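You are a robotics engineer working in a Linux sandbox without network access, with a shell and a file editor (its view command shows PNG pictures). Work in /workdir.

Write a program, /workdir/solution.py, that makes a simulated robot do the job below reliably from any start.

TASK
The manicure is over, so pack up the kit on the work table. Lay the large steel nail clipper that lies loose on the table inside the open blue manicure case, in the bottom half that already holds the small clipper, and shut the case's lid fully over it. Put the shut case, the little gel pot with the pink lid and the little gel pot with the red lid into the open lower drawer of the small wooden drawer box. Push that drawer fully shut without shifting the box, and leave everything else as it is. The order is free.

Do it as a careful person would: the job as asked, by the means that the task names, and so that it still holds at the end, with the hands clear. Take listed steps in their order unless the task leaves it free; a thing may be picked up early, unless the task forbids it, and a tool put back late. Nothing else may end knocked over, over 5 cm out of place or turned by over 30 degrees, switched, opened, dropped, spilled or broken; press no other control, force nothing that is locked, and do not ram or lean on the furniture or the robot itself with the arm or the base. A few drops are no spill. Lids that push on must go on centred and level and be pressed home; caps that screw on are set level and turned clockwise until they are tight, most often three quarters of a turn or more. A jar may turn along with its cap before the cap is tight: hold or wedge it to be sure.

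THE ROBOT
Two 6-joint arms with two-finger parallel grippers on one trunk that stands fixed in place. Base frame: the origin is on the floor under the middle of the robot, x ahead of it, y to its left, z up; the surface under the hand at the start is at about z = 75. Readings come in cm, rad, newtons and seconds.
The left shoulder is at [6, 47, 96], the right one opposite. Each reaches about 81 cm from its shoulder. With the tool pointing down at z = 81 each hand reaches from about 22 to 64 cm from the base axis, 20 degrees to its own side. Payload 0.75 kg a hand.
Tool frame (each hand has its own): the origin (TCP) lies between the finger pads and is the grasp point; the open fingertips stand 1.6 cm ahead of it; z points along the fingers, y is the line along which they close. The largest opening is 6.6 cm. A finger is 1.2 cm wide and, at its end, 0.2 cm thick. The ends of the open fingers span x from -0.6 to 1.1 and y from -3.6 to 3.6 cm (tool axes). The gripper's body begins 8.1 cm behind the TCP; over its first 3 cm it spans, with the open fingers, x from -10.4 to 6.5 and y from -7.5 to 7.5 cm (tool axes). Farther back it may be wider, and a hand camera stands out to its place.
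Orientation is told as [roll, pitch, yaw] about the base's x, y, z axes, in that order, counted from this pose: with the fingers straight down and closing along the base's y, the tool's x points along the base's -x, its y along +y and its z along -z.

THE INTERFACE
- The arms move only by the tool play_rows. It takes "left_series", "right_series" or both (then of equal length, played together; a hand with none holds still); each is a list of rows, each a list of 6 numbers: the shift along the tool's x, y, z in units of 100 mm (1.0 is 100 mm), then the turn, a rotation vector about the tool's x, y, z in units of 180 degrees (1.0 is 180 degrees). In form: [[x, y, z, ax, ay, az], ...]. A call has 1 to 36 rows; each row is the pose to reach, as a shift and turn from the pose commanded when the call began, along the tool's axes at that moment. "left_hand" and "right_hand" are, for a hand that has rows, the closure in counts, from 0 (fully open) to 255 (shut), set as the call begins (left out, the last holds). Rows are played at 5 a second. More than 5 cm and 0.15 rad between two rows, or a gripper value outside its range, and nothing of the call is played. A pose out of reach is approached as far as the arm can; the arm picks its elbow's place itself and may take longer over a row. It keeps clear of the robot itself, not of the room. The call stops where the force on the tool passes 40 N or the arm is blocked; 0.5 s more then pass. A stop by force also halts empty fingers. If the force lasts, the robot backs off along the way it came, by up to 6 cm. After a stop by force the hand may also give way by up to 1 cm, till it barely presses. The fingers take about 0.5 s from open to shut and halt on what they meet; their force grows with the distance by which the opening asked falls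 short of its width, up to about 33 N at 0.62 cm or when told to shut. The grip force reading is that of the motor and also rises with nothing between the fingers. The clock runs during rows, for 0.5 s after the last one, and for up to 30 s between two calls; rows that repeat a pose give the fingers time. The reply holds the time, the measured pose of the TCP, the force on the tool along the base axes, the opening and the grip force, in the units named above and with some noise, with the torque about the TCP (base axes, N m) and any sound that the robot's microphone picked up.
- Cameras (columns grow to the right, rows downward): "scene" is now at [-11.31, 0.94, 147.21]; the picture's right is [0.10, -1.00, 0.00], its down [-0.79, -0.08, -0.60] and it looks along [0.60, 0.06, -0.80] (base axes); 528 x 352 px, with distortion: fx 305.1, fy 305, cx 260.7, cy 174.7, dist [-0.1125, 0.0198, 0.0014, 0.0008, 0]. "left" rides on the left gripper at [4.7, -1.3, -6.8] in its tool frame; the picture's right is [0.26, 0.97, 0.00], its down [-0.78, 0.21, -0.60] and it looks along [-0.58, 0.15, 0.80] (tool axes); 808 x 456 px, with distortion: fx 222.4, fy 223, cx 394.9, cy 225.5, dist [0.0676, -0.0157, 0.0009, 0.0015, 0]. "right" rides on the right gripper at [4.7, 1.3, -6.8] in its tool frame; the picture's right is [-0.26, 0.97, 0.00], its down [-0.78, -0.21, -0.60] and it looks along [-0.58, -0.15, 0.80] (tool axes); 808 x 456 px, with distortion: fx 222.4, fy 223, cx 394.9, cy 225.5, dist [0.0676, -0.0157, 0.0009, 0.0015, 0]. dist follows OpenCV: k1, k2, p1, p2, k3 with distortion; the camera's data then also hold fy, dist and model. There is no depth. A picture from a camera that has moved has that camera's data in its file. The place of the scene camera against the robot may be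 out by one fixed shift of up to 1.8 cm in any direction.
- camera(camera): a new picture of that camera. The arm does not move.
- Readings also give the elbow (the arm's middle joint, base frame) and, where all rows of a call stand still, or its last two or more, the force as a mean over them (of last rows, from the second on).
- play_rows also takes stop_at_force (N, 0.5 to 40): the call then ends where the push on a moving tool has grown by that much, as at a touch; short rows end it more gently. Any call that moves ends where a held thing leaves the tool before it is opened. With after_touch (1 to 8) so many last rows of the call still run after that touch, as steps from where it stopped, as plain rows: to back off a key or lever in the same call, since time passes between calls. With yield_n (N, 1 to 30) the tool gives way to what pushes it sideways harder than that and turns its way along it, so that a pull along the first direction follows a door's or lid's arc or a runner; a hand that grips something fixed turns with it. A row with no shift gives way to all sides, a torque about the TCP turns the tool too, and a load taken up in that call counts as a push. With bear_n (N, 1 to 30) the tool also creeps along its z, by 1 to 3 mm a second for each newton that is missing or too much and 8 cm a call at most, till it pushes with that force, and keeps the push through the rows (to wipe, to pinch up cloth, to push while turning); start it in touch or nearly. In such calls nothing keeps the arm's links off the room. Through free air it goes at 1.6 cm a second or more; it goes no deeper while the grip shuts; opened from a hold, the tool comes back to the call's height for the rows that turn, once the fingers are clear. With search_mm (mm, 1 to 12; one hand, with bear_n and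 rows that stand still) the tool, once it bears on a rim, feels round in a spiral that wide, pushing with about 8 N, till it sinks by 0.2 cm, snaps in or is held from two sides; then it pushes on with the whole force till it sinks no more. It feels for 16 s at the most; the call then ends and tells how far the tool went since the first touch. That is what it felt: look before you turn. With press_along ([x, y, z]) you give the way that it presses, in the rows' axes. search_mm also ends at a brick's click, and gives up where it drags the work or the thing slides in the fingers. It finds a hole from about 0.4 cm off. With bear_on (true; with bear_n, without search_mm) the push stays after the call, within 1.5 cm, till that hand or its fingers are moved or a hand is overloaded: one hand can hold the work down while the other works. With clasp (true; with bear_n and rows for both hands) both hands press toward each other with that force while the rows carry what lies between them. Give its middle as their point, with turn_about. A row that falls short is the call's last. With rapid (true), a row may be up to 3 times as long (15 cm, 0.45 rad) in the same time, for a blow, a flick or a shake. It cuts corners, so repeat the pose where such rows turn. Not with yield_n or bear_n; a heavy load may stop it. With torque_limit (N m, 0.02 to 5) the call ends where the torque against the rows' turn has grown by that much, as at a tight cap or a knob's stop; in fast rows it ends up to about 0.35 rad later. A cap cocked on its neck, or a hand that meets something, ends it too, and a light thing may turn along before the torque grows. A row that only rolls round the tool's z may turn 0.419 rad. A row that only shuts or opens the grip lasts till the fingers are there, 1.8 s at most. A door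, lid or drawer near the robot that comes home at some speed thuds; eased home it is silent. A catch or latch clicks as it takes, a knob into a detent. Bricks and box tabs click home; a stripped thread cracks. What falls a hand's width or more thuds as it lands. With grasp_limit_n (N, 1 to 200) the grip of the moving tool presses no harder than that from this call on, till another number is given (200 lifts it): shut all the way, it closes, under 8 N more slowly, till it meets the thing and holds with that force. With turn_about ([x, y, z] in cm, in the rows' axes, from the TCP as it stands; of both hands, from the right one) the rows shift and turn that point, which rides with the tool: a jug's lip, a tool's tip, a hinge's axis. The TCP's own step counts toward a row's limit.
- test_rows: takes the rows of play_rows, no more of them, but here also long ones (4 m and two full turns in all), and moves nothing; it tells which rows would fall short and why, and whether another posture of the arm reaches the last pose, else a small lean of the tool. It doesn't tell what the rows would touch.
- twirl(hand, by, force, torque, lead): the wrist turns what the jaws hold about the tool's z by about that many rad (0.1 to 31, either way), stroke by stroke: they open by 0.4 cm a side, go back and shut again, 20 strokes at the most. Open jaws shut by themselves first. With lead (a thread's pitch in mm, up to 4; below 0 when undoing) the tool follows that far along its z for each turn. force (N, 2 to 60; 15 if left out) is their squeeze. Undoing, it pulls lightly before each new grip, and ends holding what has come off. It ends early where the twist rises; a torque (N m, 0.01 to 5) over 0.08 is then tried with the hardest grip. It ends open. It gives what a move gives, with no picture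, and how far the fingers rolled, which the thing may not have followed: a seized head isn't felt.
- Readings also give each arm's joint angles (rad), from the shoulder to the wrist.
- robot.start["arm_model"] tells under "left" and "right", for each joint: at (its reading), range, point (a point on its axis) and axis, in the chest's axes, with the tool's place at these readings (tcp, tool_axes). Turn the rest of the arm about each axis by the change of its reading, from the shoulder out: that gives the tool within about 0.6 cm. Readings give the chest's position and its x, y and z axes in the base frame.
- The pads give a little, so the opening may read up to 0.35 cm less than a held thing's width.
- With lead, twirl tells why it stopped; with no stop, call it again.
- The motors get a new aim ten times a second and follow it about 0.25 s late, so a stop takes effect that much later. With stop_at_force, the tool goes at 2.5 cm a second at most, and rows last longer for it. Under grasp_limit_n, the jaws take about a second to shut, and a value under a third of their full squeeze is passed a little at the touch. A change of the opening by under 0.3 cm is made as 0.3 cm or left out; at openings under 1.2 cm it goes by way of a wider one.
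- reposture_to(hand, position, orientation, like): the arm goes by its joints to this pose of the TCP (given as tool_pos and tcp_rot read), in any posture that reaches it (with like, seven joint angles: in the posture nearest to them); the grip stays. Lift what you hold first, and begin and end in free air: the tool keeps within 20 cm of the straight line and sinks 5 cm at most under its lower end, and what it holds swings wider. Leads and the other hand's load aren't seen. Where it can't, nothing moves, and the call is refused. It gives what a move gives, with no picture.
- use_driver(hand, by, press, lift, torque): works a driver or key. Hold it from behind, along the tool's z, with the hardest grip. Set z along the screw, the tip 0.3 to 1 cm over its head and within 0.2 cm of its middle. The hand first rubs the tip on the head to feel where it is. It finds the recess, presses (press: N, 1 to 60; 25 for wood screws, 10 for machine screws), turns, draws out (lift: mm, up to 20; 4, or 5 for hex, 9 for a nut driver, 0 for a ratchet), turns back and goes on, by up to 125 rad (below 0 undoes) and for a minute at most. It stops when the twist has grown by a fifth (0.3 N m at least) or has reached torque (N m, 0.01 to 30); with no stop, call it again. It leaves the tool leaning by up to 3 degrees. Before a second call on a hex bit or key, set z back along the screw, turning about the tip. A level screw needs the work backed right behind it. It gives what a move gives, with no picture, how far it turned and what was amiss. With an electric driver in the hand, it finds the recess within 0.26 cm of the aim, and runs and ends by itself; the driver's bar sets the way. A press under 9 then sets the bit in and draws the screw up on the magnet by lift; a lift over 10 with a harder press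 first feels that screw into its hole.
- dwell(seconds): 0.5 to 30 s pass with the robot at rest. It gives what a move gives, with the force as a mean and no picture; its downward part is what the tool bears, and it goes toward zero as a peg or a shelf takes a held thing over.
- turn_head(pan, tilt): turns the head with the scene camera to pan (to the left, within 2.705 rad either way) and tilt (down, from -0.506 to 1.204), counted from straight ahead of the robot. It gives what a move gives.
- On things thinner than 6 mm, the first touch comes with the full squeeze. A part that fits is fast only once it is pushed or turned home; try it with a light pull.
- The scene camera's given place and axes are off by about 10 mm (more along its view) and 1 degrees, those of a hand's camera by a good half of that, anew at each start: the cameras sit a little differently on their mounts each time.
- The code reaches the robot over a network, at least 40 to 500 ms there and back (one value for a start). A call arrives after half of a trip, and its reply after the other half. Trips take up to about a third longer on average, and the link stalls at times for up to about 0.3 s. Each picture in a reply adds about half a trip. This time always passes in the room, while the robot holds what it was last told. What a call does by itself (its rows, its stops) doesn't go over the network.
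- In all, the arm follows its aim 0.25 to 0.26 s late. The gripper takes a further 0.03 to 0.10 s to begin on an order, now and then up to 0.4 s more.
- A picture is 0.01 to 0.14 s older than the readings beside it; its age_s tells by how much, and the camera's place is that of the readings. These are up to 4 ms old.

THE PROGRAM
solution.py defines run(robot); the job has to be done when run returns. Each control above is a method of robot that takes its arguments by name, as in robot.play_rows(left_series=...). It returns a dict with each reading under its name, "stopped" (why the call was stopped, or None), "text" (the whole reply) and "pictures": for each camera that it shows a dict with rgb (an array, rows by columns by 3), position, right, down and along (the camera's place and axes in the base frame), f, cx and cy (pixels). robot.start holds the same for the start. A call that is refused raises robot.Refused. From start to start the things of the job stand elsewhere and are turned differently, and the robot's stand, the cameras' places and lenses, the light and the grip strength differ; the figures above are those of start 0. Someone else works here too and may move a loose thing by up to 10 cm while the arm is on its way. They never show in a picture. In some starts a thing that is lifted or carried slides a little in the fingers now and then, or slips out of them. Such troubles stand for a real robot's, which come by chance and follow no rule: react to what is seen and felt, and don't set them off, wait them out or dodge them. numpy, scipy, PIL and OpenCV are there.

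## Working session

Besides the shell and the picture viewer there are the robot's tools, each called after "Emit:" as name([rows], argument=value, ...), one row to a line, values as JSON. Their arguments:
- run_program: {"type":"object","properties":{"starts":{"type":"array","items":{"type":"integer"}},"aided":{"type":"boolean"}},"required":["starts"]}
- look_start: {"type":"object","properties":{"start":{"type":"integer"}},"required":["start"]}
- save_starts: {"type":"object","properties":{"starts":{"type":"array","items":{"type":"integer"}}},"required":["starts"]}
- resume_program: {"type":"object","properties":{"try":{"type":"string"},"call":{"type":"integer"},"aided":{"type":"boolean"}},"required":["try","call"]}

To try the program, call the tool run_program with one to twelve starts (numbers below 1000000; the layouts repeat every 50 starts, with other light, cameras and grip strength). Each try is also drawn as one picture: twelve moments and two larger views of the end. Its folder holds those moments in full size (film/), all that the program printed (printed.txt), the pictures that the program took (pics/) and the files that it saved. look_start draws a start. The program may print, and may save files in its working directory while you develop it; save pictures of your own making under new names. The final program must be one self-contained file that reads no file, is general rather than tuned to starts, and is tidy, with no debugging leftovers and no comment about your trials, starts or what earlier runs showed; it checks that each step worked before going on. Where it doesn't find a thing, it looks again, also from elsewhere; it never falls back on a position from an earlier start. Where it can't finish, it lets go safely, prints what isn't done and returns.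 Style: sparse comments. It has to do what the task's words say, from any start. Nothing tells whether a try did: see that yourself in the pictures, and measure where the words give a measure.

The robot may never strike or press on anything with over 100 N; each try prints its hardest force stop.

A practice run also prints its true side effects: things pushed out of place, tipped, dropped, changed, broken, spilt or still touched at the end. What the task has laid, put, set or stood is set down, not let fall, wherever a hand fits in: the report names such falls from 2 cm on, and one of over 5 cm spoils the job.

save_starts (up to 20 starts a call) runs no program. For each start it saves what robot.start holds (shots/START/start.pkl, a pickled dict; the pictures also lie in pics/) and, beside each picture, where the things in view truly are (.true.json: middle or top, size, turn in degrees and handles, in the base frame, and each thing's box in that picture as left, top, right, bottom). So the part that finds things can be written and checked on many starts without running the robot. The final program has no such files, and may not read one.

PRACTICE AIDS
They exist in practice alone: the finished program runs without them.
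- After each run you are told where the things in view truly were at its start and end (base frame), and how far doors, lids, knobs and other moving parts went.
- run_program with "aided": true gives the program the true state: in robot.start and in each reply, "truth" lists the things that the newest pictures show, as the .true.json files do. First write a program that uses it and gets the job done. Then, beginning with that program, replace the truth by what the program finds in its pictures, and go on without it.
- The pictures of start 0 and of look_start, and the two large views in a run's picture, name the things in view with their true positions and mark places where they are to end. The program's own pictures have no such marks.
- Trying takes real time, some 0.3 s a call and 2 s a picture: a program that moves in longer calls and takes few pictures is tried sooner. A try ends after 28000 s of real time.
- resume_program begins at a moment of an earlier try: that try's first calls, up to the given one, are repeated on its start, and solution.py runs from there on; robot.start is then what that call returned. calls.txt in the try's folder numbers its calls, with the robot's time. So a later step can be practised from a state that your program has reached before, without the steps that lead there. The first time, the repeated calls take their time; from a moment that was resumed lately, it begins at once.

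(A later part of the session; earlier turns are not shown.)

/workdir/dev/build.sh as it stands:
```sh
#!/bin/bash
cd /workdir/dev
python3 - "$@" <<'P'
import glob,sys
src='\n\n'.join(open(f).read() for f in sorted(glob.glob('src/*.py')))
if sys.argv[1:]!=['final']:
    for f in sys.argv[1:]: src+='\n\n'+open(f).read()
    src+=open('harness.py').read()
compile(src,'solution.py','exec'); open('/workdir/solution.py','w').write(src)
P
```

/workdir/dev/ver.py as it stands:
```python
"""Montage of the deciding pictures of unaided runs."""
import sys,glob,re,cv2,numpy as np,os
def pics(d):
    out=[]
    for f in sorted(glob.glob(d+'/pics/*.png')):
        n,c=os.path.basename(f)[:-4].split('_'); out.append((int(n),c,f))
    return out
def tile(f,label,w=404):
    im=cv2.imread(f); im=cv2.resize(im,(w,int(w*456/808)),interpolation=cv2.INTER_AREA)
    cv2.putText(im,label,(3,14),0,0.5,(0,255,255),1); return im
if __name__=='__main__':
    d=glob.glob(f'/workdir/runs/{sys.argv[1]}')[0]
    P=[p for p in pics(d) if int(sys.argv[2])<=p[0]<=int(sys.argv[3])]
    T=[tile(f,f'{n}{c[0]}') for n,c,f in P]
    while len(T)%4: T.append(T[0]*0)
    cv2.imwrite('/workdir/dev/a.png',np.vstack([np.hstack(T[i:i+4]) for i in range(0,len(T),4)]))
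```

```bash
cd /workdir; d=runs/037_start70047; echo $(ls $d/pics | grep png | sed 's/.png//; s/_left/L/; s/_right/R/; s/_scene/S/' | tr '\n' ' '); python3 dev/ver.py 037_start70047 150 290
```

```text
000L 000R 000S 003L 005R 006S 007S 009L 013R 016S 018R 021R 036R 039R 042R 045R 067R 082R 093R 096R 098R 103R 109R 124L 126L 129L 131L 137L 148L 150L 153L 155L 162L 175L 177L 179L 186L 196L 199L 201L 203S 205L 207L 209L 212L 214L 216S 218L 220L 222L 225L 243L 245L 247L 249L 252L 271L 273L 275L 277L 280L 297L 299L 301L 303L 305L 324L 326L 328L 330L 333L 350L 352L 355L 357L 359L 377L 379L 381L 383L 385L 402L 404L 406L 408L 410L 429L 431L 433L 435L 438L 454L 456L 458L 460L 463L 481L 483L 485L 488L 490L
```

View /workdir/dev/a.png

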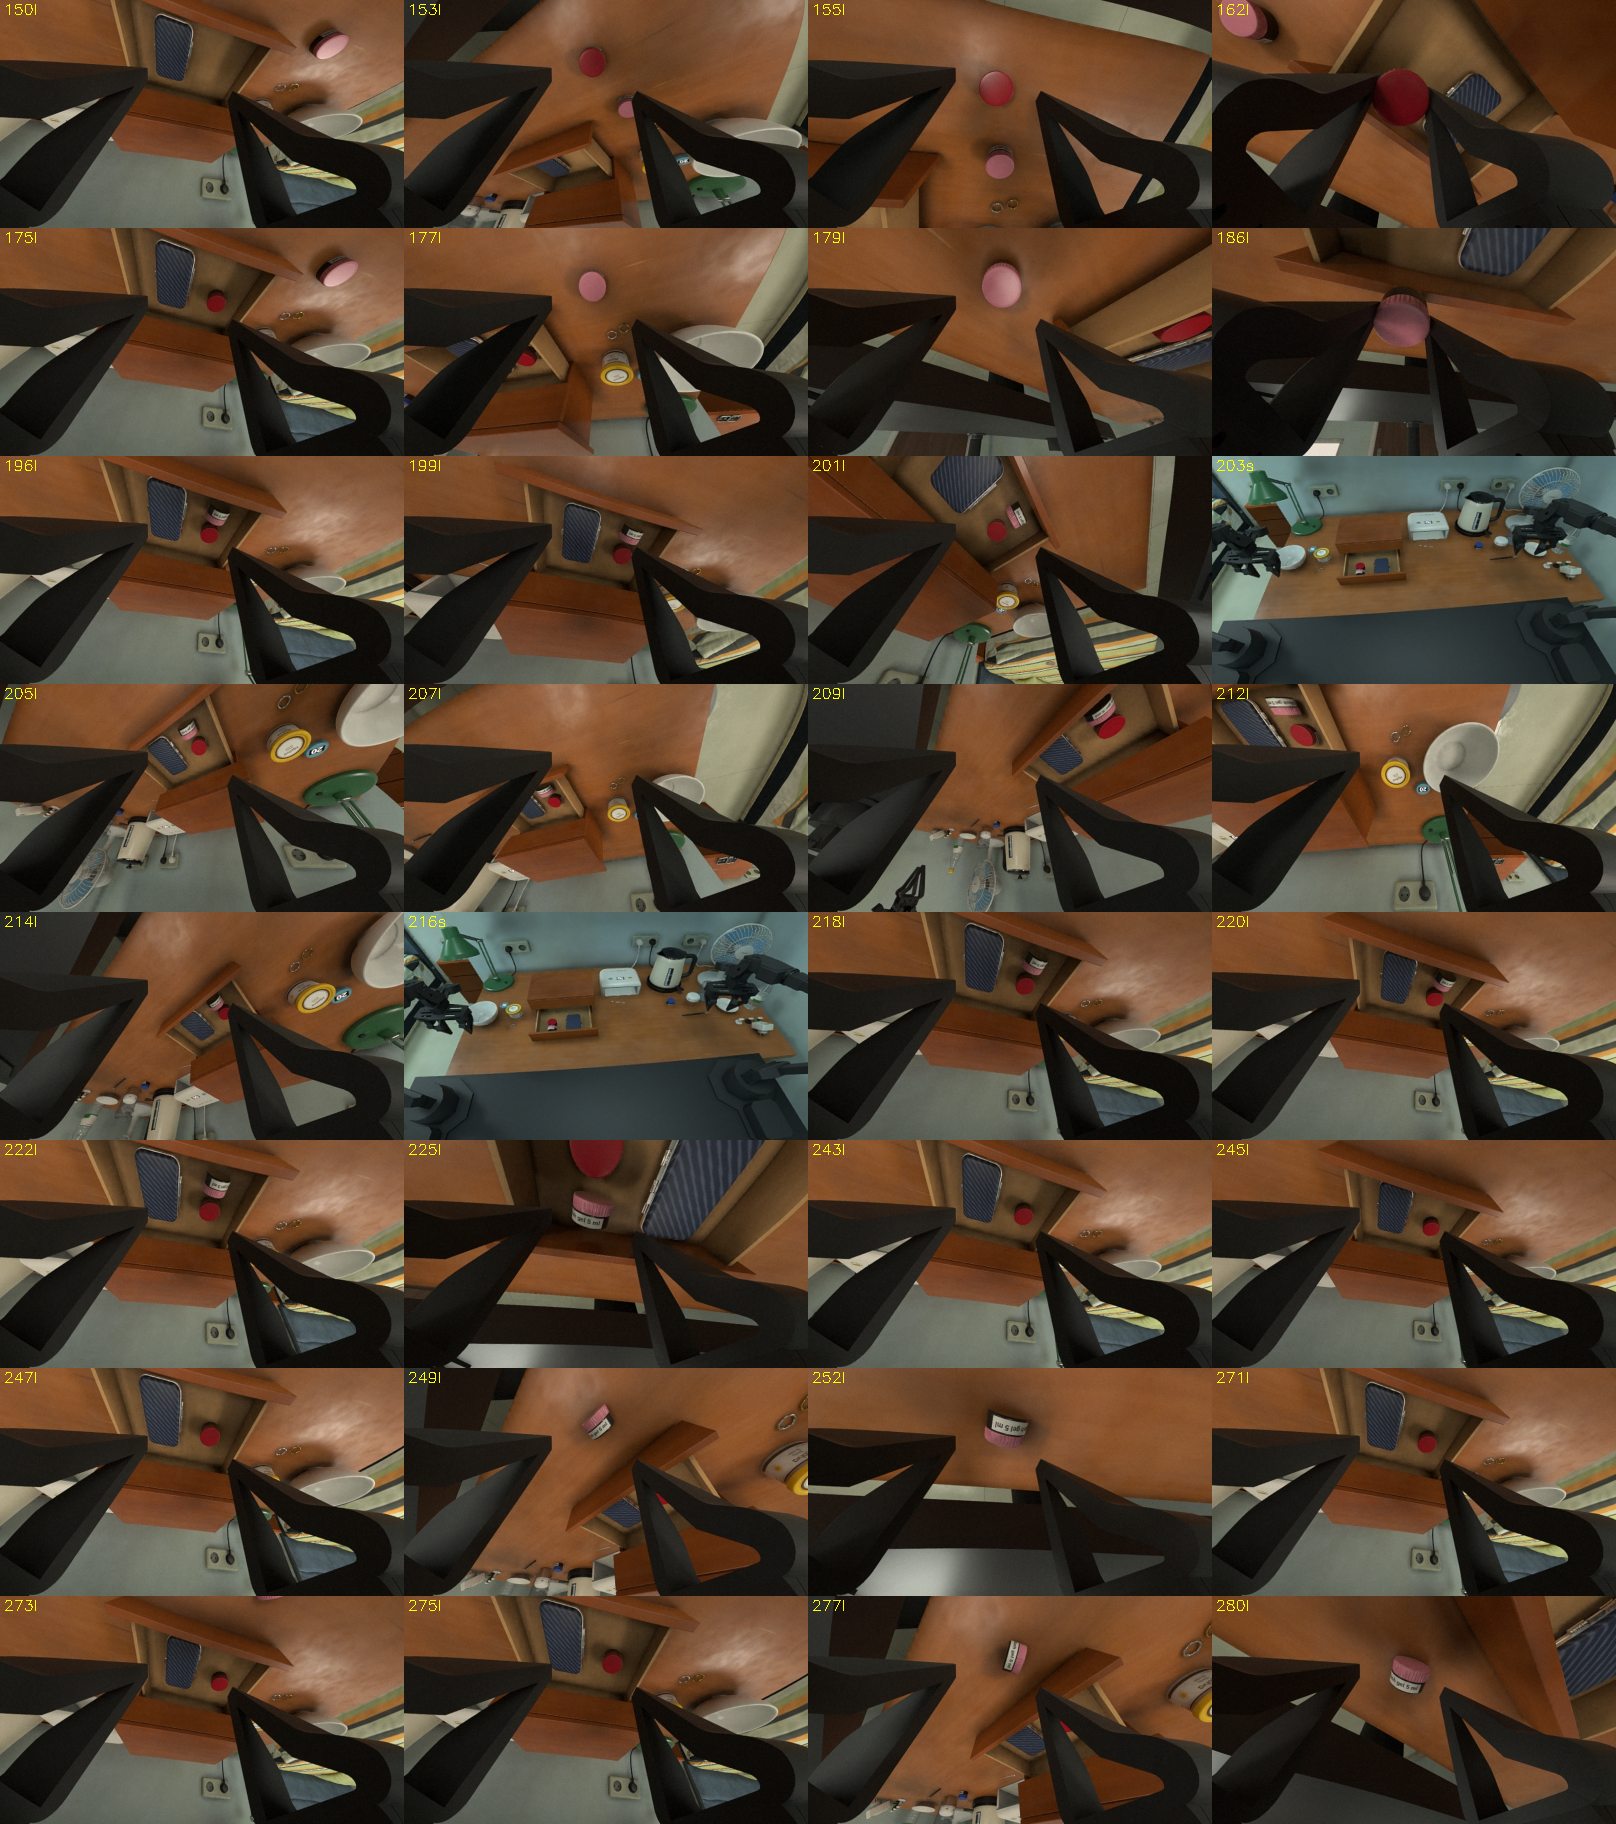

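```bash
cd /workdir/dev; ./build.sh; grep -n camera ../runs/037_start70047/calls.txt | awk -F'[: ]' '{printf "%s ", $2}'; echo; sed -n 156,172p ../runs/037_start70047/calls.txt | tr '\n' ';'
```

```text
3 5 6 7 9 12 14 16 18 30 32 34 36 54 67 76 78 80 84 89 102 104 106 108 113 123 125 127 129 135 146 148 150 156 165 167 169 171 173 175 177 179 181 183 185 187 189 191 208 210 212 214 216 234 236 238 240 242 258 260 262 264 266 284 286 288 290 292 309 311 313 315 317 334 336 338 340 342 358 360 362 364 366 384 386 388 390 392 408 410 412 414 416 434 436 438 440 442 
156 265.9 s camera;157 267.7 s play_rows;158 269.9 s play_rows;159 271.1 s play_rows;160 272.7 s play_rows;161 273.9 s play_rows;162 275.9 s play_rows;163 283.8 s play_rows;164 284.6 s play_rows;165 284.7 s camera;166 288.0 s play_rows;167 288.1 s camera;168 291.7 s play_rows;169 291.8 s camera;170 297.6 s play_rows;171 297.7 s camera;172 302.4 s play_rows;
```

Emit:
run_program(starts=[70047], aided=true)

```text
start 70047: the program ran to its end; ended at 375 s after 216 calls; force stops 0; side effects: none; picture: runs/038_start70047/film.png
truly, at the start (base frame, cm): large nail clipper middle [29.3, -32.6, 75.1], turned -58.0 degrees; manicure case middle [51.5, -21.6, 75.7], turned 28.0 degrees; blue manicure case lid middle [49.5, -17.9, 79.1], turned to 92.3 degrees (shut 0.0, open 180.0); inside of the drawer box lower drawer top [44.8, 10.0, 76.6], turned -90.0 degrees; pink gel pot middle [37.0, 32.0, 76.0], turned -90.0 degrees; red gel pot middle [27.0, 30.0, 76.0], turned -90.0 degrees; drawer box lower drawer middle [44.5, 10.0, 77.8], slid to 14.0 (shut 0.0, open 14.5); red gel pot lid middle [27.0, 30.0, 76.9], turned -90.0 degrees; drawer box upper drawer middle [58.5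, 10.0, 84.4], slid to 0.0 (shut 0.0, open 14.5); blue set large nail clipper lever middle [29.6, -33.1, 75.4], turned to -0.0 degrees (shut 0.0, open 174.0); pink gel pot lid middle [37.0, 32.0, 76.9], turned -90.0 degrees; blue set large nail clipper jaw middle [29.6, -33.0, 75.3], turned to -0.0 degrees (shut 0.0, open 2.0); blue set large clipper elastic middle [50.8, -23.5, 75.6], slid to -0.0 (shut 0.0, open 0.6); small drawer box middle [61.0, 10.0, 82.1], turned -90.0 degrees; lid middle [54.5, 32.5, 79.8], turned -70.0 degrees; silver ring middle [47.1, 33.1, 75.2], turned -90.0 degrees
truly, at the end (base frame, cm): drawer box lower drawer middle [58.4, 10.0, 77.8], slid to 0.06 (shut 0.0, open 14.5); gold ring middle [46.0, 35.7, 75.2], turned -90.0 degrees; silver ring middle [47.1, 33.1, 75.2], turned -90.0 degrees; gel brush middle [47.3, -50.0, 75.4], turned -86.0 degrees; lid middle [54.5, 32.5, 79.8], turned -70.0 degrees; soak bowl middle [52.5, 46.5, 78.4], turned -90.0 degrees; dial middle [56.0, -50.0, 79.8], turned to 0.0 degrees (shut 0.0, open 355.0); body butter jar middle [54.5, 32.5, 77.5], turned -70.0 degrees; blue gel pot lid middle [56.5, -39.9, 76.9], turned -76.0 degrees; kitchen timer middle [56.0, -50.0, 76.7], turned -90.0 degrees; blue gel pot middle [56.5, -39.9, 76.0], turned -76.0 degrees; practice nail on a white stand middle [40.0, -68.0, 76.6], turned -90.0 degrees; night light switch middle [33.6, -75.0, 81.4], turned to -10.0 degrees (shut -10.0, open 10.0); brush pot middle [59.5, -58.5, 79.9], turned -90.0 degrees; night light middle [33.2, -75.0, 77.3], turned -90.0 degrees; kettle switch middle [63.8, -46.7, 78.8], turned to 0.0 degrees (shut 0.0, open 14.0)
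truly, parts that move: blue manicure case lid turns from 0 (shut) to 180 (open) degrees: 92.3 at the start, -0 to 93.2 on the way, 1 at the end; drawer box lower drawer slides from 0 (shut) to 145 (open) mm: 140 at the start, 0.6 to 140 on the way, 0.6 at the end; drawer box upper drawer slides from 0 (shut) to 145 (open) mm: 0 at the start, 0 to 0 on the way, 0 at the end; blue set large nail clipper lever turns from 0 (shut) to 174 (open) degrees: -0 at the start, -0 to -0 on the way, -0 at the end; blue set large nail clipper jaw turns from 0 (shut) to 2 (open) degrees: -0 at the start, -0 to -0 on the way, -0 at the end; blue set large clipper elastic slides from 0 (shut) to 6 (open) mm: -0 at the start, -0 to 2.1 on the way, 2 at the end; dial turns from 0 (shut) to 355 (open) degrees: 0 at the start, 0 to 0 on the way, 0 at the end; blue set ear pick elastic slides from 0 (shut) to 6 (open) mm: -0 at the start, -0 to -0 on the way, -0 at the end
Trying again: the left arm was stopped: stopped in row 7 (left hand): the held thing left the tool; the commanded pose is now the measured one.
```

```bash
cd /workdir; cat > dev/peek.py <<'E'
def run(robot):
    s = robot.start
    print(*(s.get("left" + k) for k in ("_tool_pos", "_tcp_rot", "_wrist_force", "_opening")))
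    for t in s.get("truth", []):
        if t["name"] in ("pink gel pot", "drawer box lower drawer"):
            print({k: t.get(k) for k in ("name", "centre", "yaw", "tilt", "now")})
    robot.camera(camera="left")
E
cp dev/peek.py solution.py
```

```text
(no output)
```

Emit:
resume_program(try="037_start70047", call=157, aided=true)

```text
start 70047: the program ran to its end; ended at 268 s after 1 calls; force stops 0; side effects: pink gel is still touched; pink gel/cap is still touched; picture: runs/039_start70047/film.png
truly, at the start (base frame, cm): large nail clipper middle [29.3, -32.6, 75.1], turned -58.0 degrees; manicure case middle [51.5, -21.6, 75.7], turned 28.0 degrees; blue manicure case lid middle [49.5, -17.9, 79.1], turned to 92.3 degrees (shut 0.0, open 180.0); inside of the drawer box lower drawer top [44.8, 10.0, 76.6], turned -90.0 degrees; pink gel pot middle [37.0, 32.0, 76.0], turned -90.0 degrees; red gel pot middle [27.0, 30.0, 76.0], turned -90.0 degrees; drawer box lower drawer middle [44.5, 10.0, 77.8], slid to 14.0 (shut 0.0, open 14.5); red gel pot lid middle [27.0, 30.0, 76.9], turned -90.0 degrees; drawer box upper drawer middle [58.5, 10.0, 84.4], slid to 0.0 (shut 0.0, open 14.5); blue set large nail clipper lever middle [29.6, -33.1, 75.4], turned to -0.0 degrees (shut 0.0, open 174.0); pink gel pot lid middle [37.0, 32.0, 76.9], turned -90.0 degrees; blue set large nail clipper jaw middle [29.6, -33.0, 75.3], turned to -0.0 degrees (shut 0.0, open 2.0); blue set large clipper elastic middle [50.8, -23.5, 75.6], slid to -0.0 (shut 0.0, open 0.6); small drawer box middle [61.0, 10.0, 82.1], turned -90.0 degrees; lid middle [54.5, 32.5, 79.8], turned -70.0 degrees; silver ring middle [47.1, 33.1, 75.2], turned -90.0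 degrees
truly, at the end (base frame, cm): manicure case middle [45.2, 6.1, 77.1], turned 0.0 degrees; blue manicure case lid middle [45.2, 6.1, 78.4], turned to 1.0 degrees (shut 0.0, open 180.0); inside of the drawer box lower drawer top [44.8, 10.0, 76.6], turned -90.0 degrees; pink gel pot middle [38.8, 14.3, 84.1], turned -122.0 degrees; drawer box lower drawer middle [44.5, 10.0, 77.8], slid to 13.98 (shut 0.0, open 14.5); pink gel pot lid middle [38.8, 14.3, 85.0], turned -122.0 degrees; red gel pot lid middle [46.6, 15.1, 78.5], turned 122.0 degrees; drawer box upper drawer middle [58.5, 10.0, 84.4], slid to 0.0 (shut 0.0, open 14.5); small drawer box middle [61.0, 10.0, 82.1], turned -90.0 degrees; lid middle [54.5, 32.5, 79.8], turned -70.0 degrees; body butter jar middle [54.5, 32.5, 77.5], turned -70.0 degrees; gel brush middle [47.3, -50.0, 75.4], turned -86.0 degrees; dial middle [56.0, -50.0, 79.8], turned to 0.0 degrees (shut 0.0, open 355.0); blue gel pot lid middle [56.5, -39.9, 76.9], turned -76.0 degrees; bath thermometer middle [61.5, 39.5, 75.6], turned -90.0 degrees; kitchen timer middle [56.0, -50.0, 76.7], turned -90.0 degrees
truly, parts that move: blue manicure case lid turns from 0 (shut) to 180 (open) degrees: 92.3 at the start, -0 to 92.3 on the way, 1 at the end; drawer box lower drawer slides from 0 (shut) to 145 (open) mm: 140 at the start, 139.8 to 140 on the way, 139.8 at the end; drawer box upper drawer slides from 0 (shut) to 145 (open) mm: 0 at the start, 0 to 0 on the way, 0 at the end; blue set large nail clipper lever turns from 0 (shut) to 174 (open) degrees: -0 at the start, -0 to -0 on the way, -0 at the end; blue set large nail clipper jaw turns from 0 (shut) to 2 (open) degrees: -0 at the start, -0 to -0 on the way, -0 at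 the end; blue set large clipper elastic slides from 0 (shut) to 6 (open) mm: -0 at the start, -0 to 2.1 on the way, 2 at the end; sixty second key slides from 0 (shut) to 2 (open) mm: -0 at the start, -0 to -0 on the way, -0 at the end; thirty second key slides from 0 (shut) to 2 (open) mm: -0 at the start, -0 to -0 on the way, -0 at the end
[38.41, 13.58, 85.43] [0.051, -0.131, 3.129] [-9.4, 8.9, 1.9] 3.68
{'name': 'pink gel pot', 'centre': [38.7, 14.2, 84.2], 'yaw': -122.0, 'tilt': 1, 'now': None}
{'name': 'drawer box lower drawer', 'centre': [44.5, 10.0, 77.8], 'yaw': None, 'tilt': None, 'now': 13.98}
```

Emit:
resume_program(try="037_start70047", call=158, aided=true)

```text
start 70047: the program ran to its end; ended at 270 s after 1 calls; force stops 0; side effects: pink gel tipped; pink gel is still touched; pink gel/cap is still touched; picture: runs/040_start70047/film.png
truly, at the start (base frame, cm): large nail clipper middle [29.3, -32.6, 75.1], turned -58.0 degrees; manicure case middle [51.5, -21.6, 75.7], turned 28.0 degrees; blue manicure case lid middle [49.5, -17.9, 79.1], turned to 92.3 degrees (shut 0.0, open 180.0); inside of the drawer box lower drawer top [44.8, 10.0, 76.6], turned -90.0 degrees; pink gel pot middle [37.0, 32.0, 76.0], turned -90.0 degrees; red gel pot middle [27.0, 30.0, 76.0], turned -90.0 degrees; drawer box lower drawer middle [44.5, 10.0, 77.8], slid to 14.0 (shut 0.0, open 14.5); red gel pot lid middle [27.0, 30.0, 76.9], turned -90.0 degrees; drawer box upper drawer middle [58.5, 10.0, 84.4], slid to 0.0 (shut 0.0, open 14.5); blue set large nail clipper lever middle [29.6, -33.1, 75.4], turned to -0.0 degrees (shut 0.0, open 174.0); pink gel pot lid middle [37.0, 32.0, 76.9], turned -90.0 degrees; blue set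 large nail clipper jaw middle [29.6, -33.0, 75.3], turned to -0.0 degrees (shut 0.0, open 2.0); blue set large clipper elastic middle [50.8, -23.5, 75.6], slid to -0.0 (shut 0.0, open 0.6); small drawer box middle [61.0, 10.0, 82.1], turned -90.0 degrees; lid middle [54.5, 32.5, 79.8], turned -70.0 degrees; silver ring middle [47.1, 33.1, 75.2], turned -90.0 degrees
truly, at the end (base frame, cm): manicure case middle [44.2, 5.9, 77.1], turned 1.0 degrees; blue manicure case lid middle [44.2, 5.9, 78.4], turned to 1.0 degrees (shut 0.0, open 180.0); inside of the drawer box lower drawer top [44.0, 9.8, 76.6], turned -89.0 degrees; pink gel pot middle [39.3, 14.8, 78.8], turned -104.0 degrees; drawer box lower drawer middle [43.7, 9.8, 77.8], slid to 14.5 (shut 0.0, open 14.5); pink gel pot lid middle [40.1, 14.8, 79.1], turned -104.0 degrees; red gel pot lid middle [45.2, 14.9, 78.5], turned 123.0 degrees; drawer box upper drawer middle [58.2, 10.1, 84.4], slid to 0.0 (shut 0.0, open 14.5); small drawer box middle [60.7, 10.2, 82.1], turned -89.0 degrees; lid middle [54.5, 32.5, 79.8], turned -70.0 degrees; body butter jar middle [54.5, 32.5, 77.5], turned -70.0 degrees; gel brush middle [47.3, -50.0, 75.4], turned -86.0 degrees; bath thermometer middle [61.5, 39.5, 75.6], turned -90.0 degrees; dial middle [56.0, -50.0, 79.8], turned to 0.0 degrees (shut 0.0, open 355.0); soak bowl middle [52.5, 46.5, 78.4], turned -90.0 degrees; blue gel pot lid middle [56.5, -39.9, 76.9], turned -76.0 degrees
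truly, parts that move: blue manicure case lid turns from 0 (shut) to 180 (open) degrees: 92.3 at the start, 1 to 92.3 on the way, 1 at the end; drawer box lower drawer slides from 0 (shut) to 145 (open) mm: 140 at the start, 139.8 to 145 on the way, 145 at the end; drawer box upper drawer slides from 0 (shut) to 145 (open) mm: 0 at the start, 0 to 0 on the way, 0 at the end; blue set large nail clipper lever turns from 0 (shut) to 174 (open) degrees: -0 at the start, -0 to -0 on the way, -0 at the end; blue set large nail clipper jaw turns from 0 (shut) to 2 (open) degrees: -0 at the start, -0 to -0 on the way, -0 at the end; blue set large clipper elastic slides from 0 (shut) to 6 (open) mm: -0 at the start, -0 to -0 on the way, -0 at the end; dial turns from 0 (shut) to 355 (open) degrees: 0 at the start, 0 to 0 on the way, 0 at the end
[39.1, 14.13, 79.66] [0.054, -0.119, -3.136] [11.7, -3.9, 6.3] 3.68
{'name': 'pink gel pot', 'centre': [39.3, 14.8, 78.8], 'yaw': -104.0, 'tilt': 66, 'now': None}
{'name': 'drawer box lower drawer', 'centre': [43.7, 9.8, 77.8], 'yaw': None, 'tilt': None, 'now': 14.5}
```

```bash
cd /workdir/dev; ./build.sh final; cat src/55_drawer.py; grep -n "def sight_drawer" -A32 src/70_search.py | cut -d- -f2-
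```

```text
HALF_BOX, HALF_INSIDE, HALF_WALLS, PANEL, TRAVEL = 13.5, 10.8, 11.25, 0.8, 14.0
PANEL_FOOT, FLOOR, WALL_TOP, PANEL_TOP, LINTEL, SEAM, BOX_TOP = (TABLE + h for h in (0.6, 1.6, 5.9, 6.7, 7.1, 13.35, 14.2))
PER_EDGE = 16


def along_edges(ends):
    """Points and directions on the edges between pairs of corners."""
    ends = np.array(ends, float)
    points = ends[:, :1] + (ends[:, 1:] - ends[:, :1]) * np.linspace(0.05, 0.95, PER_EDGE)[:, None]
    return points.reshape(-1, 3), np.repeat(unit(ends[:, 1] - ends[:, 0]), PER_EDGE, axis=0)


@dataclass(eq=False)
class Drawer:
    """Its frame lies under the middle of the box's front, with x into the box."""
    xy: np.ndarray
    yaw: float = 0.0
    out: float = TRAVEL
    score: float = 0.0

    def world(self, points):
        return np.asarray(points) @ rot_z(self.yaw).T + at(self.xy, 0.0)

    def local(self, points):
        return (points - at(self.xy, 0.0)) @ rot_z(self.yaw)

    def holds(self, xy):
        x, y, _ = self.local(at(xy, 0.0))
        return PANEL - self.out < x < 3.5 and abs(y) < HALF_INSIDE

    def blocks(self):
        """Low and high corners of the box, the panel, the two side walls and the floor."""
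        f = -self.out
        return np.array([[[0, -HALF_BOX, LINTEL], [19, HALF_BOX, BOX_TOP]],
                         [[f, -HALF_BOX, PANEL_FOOT], [f + PANEL, HALF_BOX, PANEL_TOP]],
                         [[f + PANEL, HALF_INSIDE, FLOOR], [3.4, HALF_WALLS, WALL_TOP]],
                         [[f + PANEL, -HALF_WALLS, FLOOR], [3.4, -HALF_INSIDE, WALL_TOP]],
                         [[f + PANEL, -HALF_WALLS, FLOOR - 0.4], [3.4, HALF_WALLS, FLOOR]]])

    def solid(self):
        below_lintel = [[[0, -HALF_BOX, TABLE], [19, HALF_BOX, LINTEL]]]
        return Solid(at(self.xy, 0.0), self.yaw, np.vstack([self.blocks()[:4], below_lintel]))

    def edges(self):
        """Points on its edges and their directions; the pale inside lies right of the first five."""
        f, i, w, b = -self.out, PANEL - self.out, HALF_WALLS, HALF_BOX
        ends = [([i, w, WALL_TOP], [0, w, WALL_TOP]), ([0, -w, WALL_TOP], [i, -w, WALL_TOP]), ([0, 9, LINTEL], [0, -9, LINTEL]),
                ([i, -10, PANEL_TOP], [i, 10, PANEL_TOP]), ([i, -10, FLOOR], [i, 10, FLOOR]),
                ([f, -b, PANEL_TOP], [f, b, PANEL_TOP]), ([0, -b, BOX_TOP], [0, b, BOX_TOP])]
        for side in (1, -1):
            ends += [([i, side * HALF_INSIDE, z], [0, side * HALF_INSIDE, z]) for z in (WALL_TOP, FLOOR)]
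            ends += [([f, side * b, TABLE + 1], [f, side * b, PANEL_TOP]), ([0, side * b, LINTEL], [0, side * b, BOX_TOP])]
        return along_edges(ends)

    def front_edges(self):
        """The same round the fronts of the nearly shut drawers: four edges of the upper one, then four of the lower."""
        f, b, top = -self.out, HALF_BOX, PANEL_TOP + 0.25
        return along_edges([([0, 11, LINTEL], [0, -11, LINTEL]), ([0, -b, SEAM], [0, b, SEAM]),
                            ([0, b, SEAM], [0, b, LINTEL]), ([0, -b, LINTEL], [0, -b, SEAM]),
                            ([f + PANEL, -10, top], [f + PANEL, 10, top]), ([f, b, PANEL_FOOT], [f, -b, PANEL_FOOT]),
                            ([f, b, PANEL_TOP], [f, b, PANEL_FOOT]), ([f, -b, PANEL_FOOT], [f, -b, PANEL_TOP])])

    def pale_border(self, eye):
        x, y, _ = self.local(eye)
        ahead = x < PANEL - self.out
        return np.repeat([y < HALF_WALLS + 1, y > -HALF_WALLS - 1, x < -1, ahead, not ahead] + [False] * 10, PER_EDGE)


def hue_image(view, rgb=None):
    """Zero for the table's wood, above it toward yellow and below it toward red and pink."""
    def hue(c):
        return (c[..., 1] - c[..., 2]) / np.maximum(c[..., 0] - c[..., 2], 6)
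    return hue(view.smooth if rgb is None else rgb) - hue(view.table_colour())


def shifted_onto_pale(view, drawer, pale, radius):
    """The place within radius at which the drawer's border best encloses pale wood."""
    local, tangents = drawer.edges()
    use = drawer.pale_border(view.t) & view.shows(drawer.world(local), 0.3)
    shifts = np.mgrid[-radius:radius + 0.01:0.4, -radius:radius + 0.01:0.4, 0:1].reshape(3, -1).T
    inward = np.cross(tangents[use], UP)
    inner, outer = (view.project(drawer.world(local[use] + k * inward) + shifts[:, None]) for k in (0.6, -0.4))
    contrast = np.clip(sample(pale, inner) - sample(pale, outer), -0.2, 0.3).sum(1) - 0.02 * (shifts ** 2).sum(1)
    return drawer.xy + shifts[contrast.argmax(), :2]


def fit_drawer(view, guess, radius, out_spread):
    """Refine the drawer: roughly by the border of its pale inside, then by all of its edges."""
    pale = np.clip(hue_image(view), -0.12, 0.2) * 3
    light = np.log(view.smooth[..., 1] + 8)
    start = np.r_[shifted_onto_pale(view, guess, pale, radius), guess.yaw, guess.out, 0, 0, 0]
    spread = np.r_[5, 5, 0.3, out_spread, view.spread]
    x = start.copy()
    for reach, rough in ((1.0, True), (0.6, True), (0.45, False), (0.3, False), (0.2, False)):
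        drawer, seen = Drawer(x[:2], *x[2:4]), view.fixed(x[4:])
        local, tangents = drawer.edges()
        use = seen.shows(drawer.world(local), 0.25) & ~behind_blocks(local, drawer.local(seen.t), drawer.blocks())
        if rough:
            use &= drawer.pale_border(seen.t)
        if use.sum() < 16:
            return replace(guess, score=0.0), np.zeros(3)
        points = drawer.world(local[use])
        uv, normals = seen.normals(points, tangents[use] @ rot_z(drawer.yaw).T)
        scale = seen.scale(points)
        offset, size = find_steps(pale if rough else light, uv, -normals, np.ceil(reach * np.median(scale)), rough)
        noise, firmness = (0.5 + 0.08 * scale, 8) if rough else (0.3 + 0.03 * scale, 3)

        def pixels(x):
            trial = Drawer(x[:2], *x[2:4])
            return view.fixed(x[4:]).project(trial.world(trial.edges()[0][use]))

        x, good = align(pixels, x, start, spread / firmness, uv, -normals, offset, (size - 0.03) / 0.08, noise)
    return Drawer(x[:2], *x[2:4], score=good / (use.sum() + 20)), x[4:]


def refit_drawer(view, known, radius):
    """The same, asking whether the drawer has slid only where the fit is poor."""
    fit = fit_drawer(view, known, radius, 0.15)
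    if fit[0].score > 0.6:
        return fit
    others = [fit_drawer(view, replace(known, out=known.out + slid), radius, 0.5) for slid in (0.7, 1.4, -0.7, -1.4, -2.1, -2.8)]
    other = max(others, key=lambda option: option[0].score - 0.03 * abs(option[0].out - known.out))
    return other if other[0].score > fit[0].score + 0.12 else fit


FRONT_EDGE = np.repeat(np.arange(8), PER_EDGE)
BESIDE_GAP = np.isin(FRONT_EDGE, [0, 1, 4])


def fit_front(view, guess):
    """Measure the nearly shut drawer: first the upper panel's place, then how far the lower one stands out."""
    light = np.log(view.smooth[..., 1] + 8)
    images = light, np.log(view.smooth[..., 0] + 8) - light
    spread = np.array([5, 5, 0.3, 1, 0.05, 0.05, 0.5])

    def strength(seen, drawer, use, shifts, width):
        local, tangents = drawer.front_edges()
        use = use & seen.shows(drawer.world(local), 1.0)
        points = drawer.world(local[use])
        normals, uv = seen.normals(points, tangents[use] @ rot_z(drawer.yaw).T)[1], seen.project(points + shifts[:, None])
        bright, red = (sample(image, uv + width * normals) - sample(image, uv - width * normals) for image in images)
        return np.where(BESIDE_GAP[use], np.clip(bright, -0.3, 0.7), np.clip(red, -0.25, 0.25)).sum(1)

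    def refine(x, part, reaches):
        start = np.r_[x[:4], 0, 0, 0]
        for reach in reaches:
            drawer, seen = Drawer(x[:2], *x[2:4]), view.fixed(x[4:])
            local, tangents = drawer.front_edges()
            use = part & seen.shows(drawer.world(local), 0.4)
            if use.sum() < PER_EDGE:
                return x, 0.0
            points = drawer.world(local[use])
            (uv, normals), scale = seen.normals(points, tangents[use] @ rot_z(drawer.yaw).T), seen.scale(points)
            steps = [find_steps(image, uv, normals, np.ceil(reach * np.median(scale))) for image in images]
            offset, size = np.where(BESIDE_GAP[use], *steps)

            def pixels(x):
                trial = Drawer(x[:2], *x[2:4])
                return view.fixed(x[4:]).project(trial.world(trial.front_edges()[0][use]))

            x, good = align(pixels, x, start, spread / 3, uv, normals, offset, (size - 0.03) / 0.08, 0.3 + 0.03 * scale)
        return x, good / (use.sum() + 20)

    shifts, options, starts = grid(np.arange(-3.0, 3.01, 0.15), np.arange(-4.0, 4.01, 0.2), np.arange(-1.2, 1.21, 0.4)), [], []
    for yaw in guess.yaw + np.arange(-7, 8) * DEG:
        match = strength(view, replace(guess, yaw=yaw), np.isin(FRONT_EDGE, [0, 2, 3]), shifts, 3)
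        options += [(match[i], np.r_[guess.xy + shifts[i, :2], yaw, 0, 0, 0, -shifts[i, 2]]) for i in np.argsort(-match)[:12]]
    for _, x in sorted(options, key=lambda option: -option[0]):
        if len(starts) < 5 and all((np.abs(x - other)[:3] > (0.5, 0.5, 1.5 * DEG)).any() for other in starts):
            starts.append(x)
    box = max((refine(x, FRONT_EDGE < 4, (0.6, 0.4, 0.3)) for x in starts), key=lambda option: option[1])[0]
    options, level = [], view.fixed(box[4:])
    for outs, part, reaches in (([0.0], FRONT_EDGE != 4, (0.6, 0.45, 0.3, 0.2, 0.15)),
                                (np.arange(0, 0.85, 0.1), FRONT_EDGE != 4, (0.3, 0.2, 0.15)),
                                (np.arange(1, 6, 0.1), FRONT_EDGE >= 0, (0.3, 0.2, 0.15))):
        out = max(outs, key=lambda out: strength(level, Drawer(box[:2], box[2], out), part, np.zeros((1, 3)), 1.5)[0])
        x, score = refine(np.r_[box[:3], out, box[4:]], part, reaches)
        options.append(Drawer(x[:2], *x[2:4], score=score))
    return max(options, key=lambda drawer: drawer.score)


def find_drawers(view, low, high):
    top = TopView(view, low, high, PANEL_TOP, 0.3)
    hue = hue_image(view, cv2.GaussianBlur(top.rgb, (0, 0), 1.5))
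    pale = (hue > 0.06) & (hue < 0.35) & (warmth(top.rgb) > 0.12) & top.valid
    found = []
    for blob in top.blobs(cv2.morphologyEx(pale.astype(np.uint8), cv2.MORPH_OPEN, top.kernel(2.0)), 120, 420):
        centre, sides, angle = cv2.minAreaRect(top.points[blob][:, :2].astype(np.float32))
        yaw = wrap(angle * DEG + (np.pi / 2 if sides[0] > sides[1] else 0), np.pi)
        found.append(refit_drawer(view, Drawer(np.array(centre) + heading(yaw)[:2] * min(sides) / 2, yaw), 2.4)[0])
    return sorted(found, key=lambda d: -d.score)
124:    def sight_drawer(self, arm, view, radius=4.0):
        drawer, fix = refit_drawer(view, self.room.drawer, radius)
        if drawer.score < 0.45:
            return None
        arm.learn(view, fix)
        self.room.place_drawer(drawer)
        return view.fixed(fix)

    def into_drawer(self, arm, first=None):
        """Corrected views of the drawer's inside, from one place after another."""
        drawer = self.room.drawer
        poses = [self.room.overlook(arm, drawer.world([x, y, 0])[:2], drawer.yaw + turn, 16.0)[1]
                 for x, y, turn in ((-8, 0, 0.0), (-11, -2, 0.0), (-7, 2, 0.7))]
        for pose in [first] * (first is not None) + poses:
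            self.room.travel(arm, pose, opening=MAX_OPENING)
            view = self.sight_drawer(arm, arm.look())
            if view is not None:
                yield view

    def drawer(self, arm):
        for view, low, high in self.wide_views(arm):
            for self.room.drawer in find_drawers(view, low, high)[:1]:
                if any(self.into_drawer(arm)):
                    return
        raise Lost("the open drawer is not to be found")

    def pots_inside(self, arm, expected):
        """The pots in the drawer. With fewer upright than expected, it looks from more places and for fallen ones."""
        room, pots = self.room, []
        for view in self.into_drawer(arm):
            case = fit_shut_case(view, room.case)[0]
            room.case = case if case.score > 0.5 else room.case
            for pot in find_pots(view, room.drawer.xy - 16, room.drawer.xy + [4, 16], FLOOR):
```

```bash
cd /workdir; ls; ls dev dev/src; wc -l dev/src/* solution.py; cat dev/build.sh
```

```text
dev
pics
runs
shots
solution.py
start0
dev:
_all.py
a.png
b.png
base0.py
build.sh
e1.py
e2.py
e3.py
e4.py
ed.py
err.pkl
final_a.py
front.pkl
harness.py
lay.py
lib.py
m0.png
m12.png
m24.png
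m36.png
m48.png
mkfront.py
mont.py
peek.py
rep.py
show.py
src
t1.py
t10.py
t11.py
t12.py
t13.py
t14.py
t15.py
t16.py
t16_after.txt
t16_before.txt
t17.py
t18.py
t19.py
t2.py
t20.py
t21.py
t22.py
t23.py
t24.py
t25.py
t26.py
t3.py
t30.py
t31.py
t32.py
t33.py
t4.py
t40.py
t41.py
t42.py
t43.py
t44.py
t44b.py
t45.py
t46.py
t47.py
t5.py
t6.py
t7.py
t8.py
t9.py
ver.py
ver2.py
views.py
vis0.py
x1.py
x2.py
x3.py
x4.py
x5.py
x6.py
x7.py
x8.py

dev/src:
10_base.py
20_arm.py
30_view.py
40_case.py
50_small.py
55_drawer.py
57_pot.py
60_room.py
70_search.py
80_kit.py
85_stow.py
88_shut.py
90_job.py
   125 dev/src/10_base.py
   234 dev/src/20_arm.py
   160 dev/src/30_view.py
   200 dev/src/40_case.py
   117 dev/src/50_small.py
   191 dev/src/55_drawer.py
   122 dev/src/57_pot.py
    98 dev/src/60_room.py
   163 dev/src/70_search.py
   200 dev/src/80_kit.py
   278 dev/src/85_stow.py
    69 dev/src/88_shut.py
    71 dev/src/90_job.py
  2052 solution.py
  4080 total
#!/bin/bash
cd /workdir/dev
python3 - "$@" <<'P'
import glob,sys
src='\n\n'.join(open(f).read() for f in sorted(glob.glob('src/*.py')))
if sys.argv[1:]!=['final']:
    for f in sys.argv[1:]: src+='\n\n'+open(f).read()
    src+=open('harness.py').read()
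compile(src,'solution.py','exec'); open('/workdir/solution.py','w').write(src)
P
```

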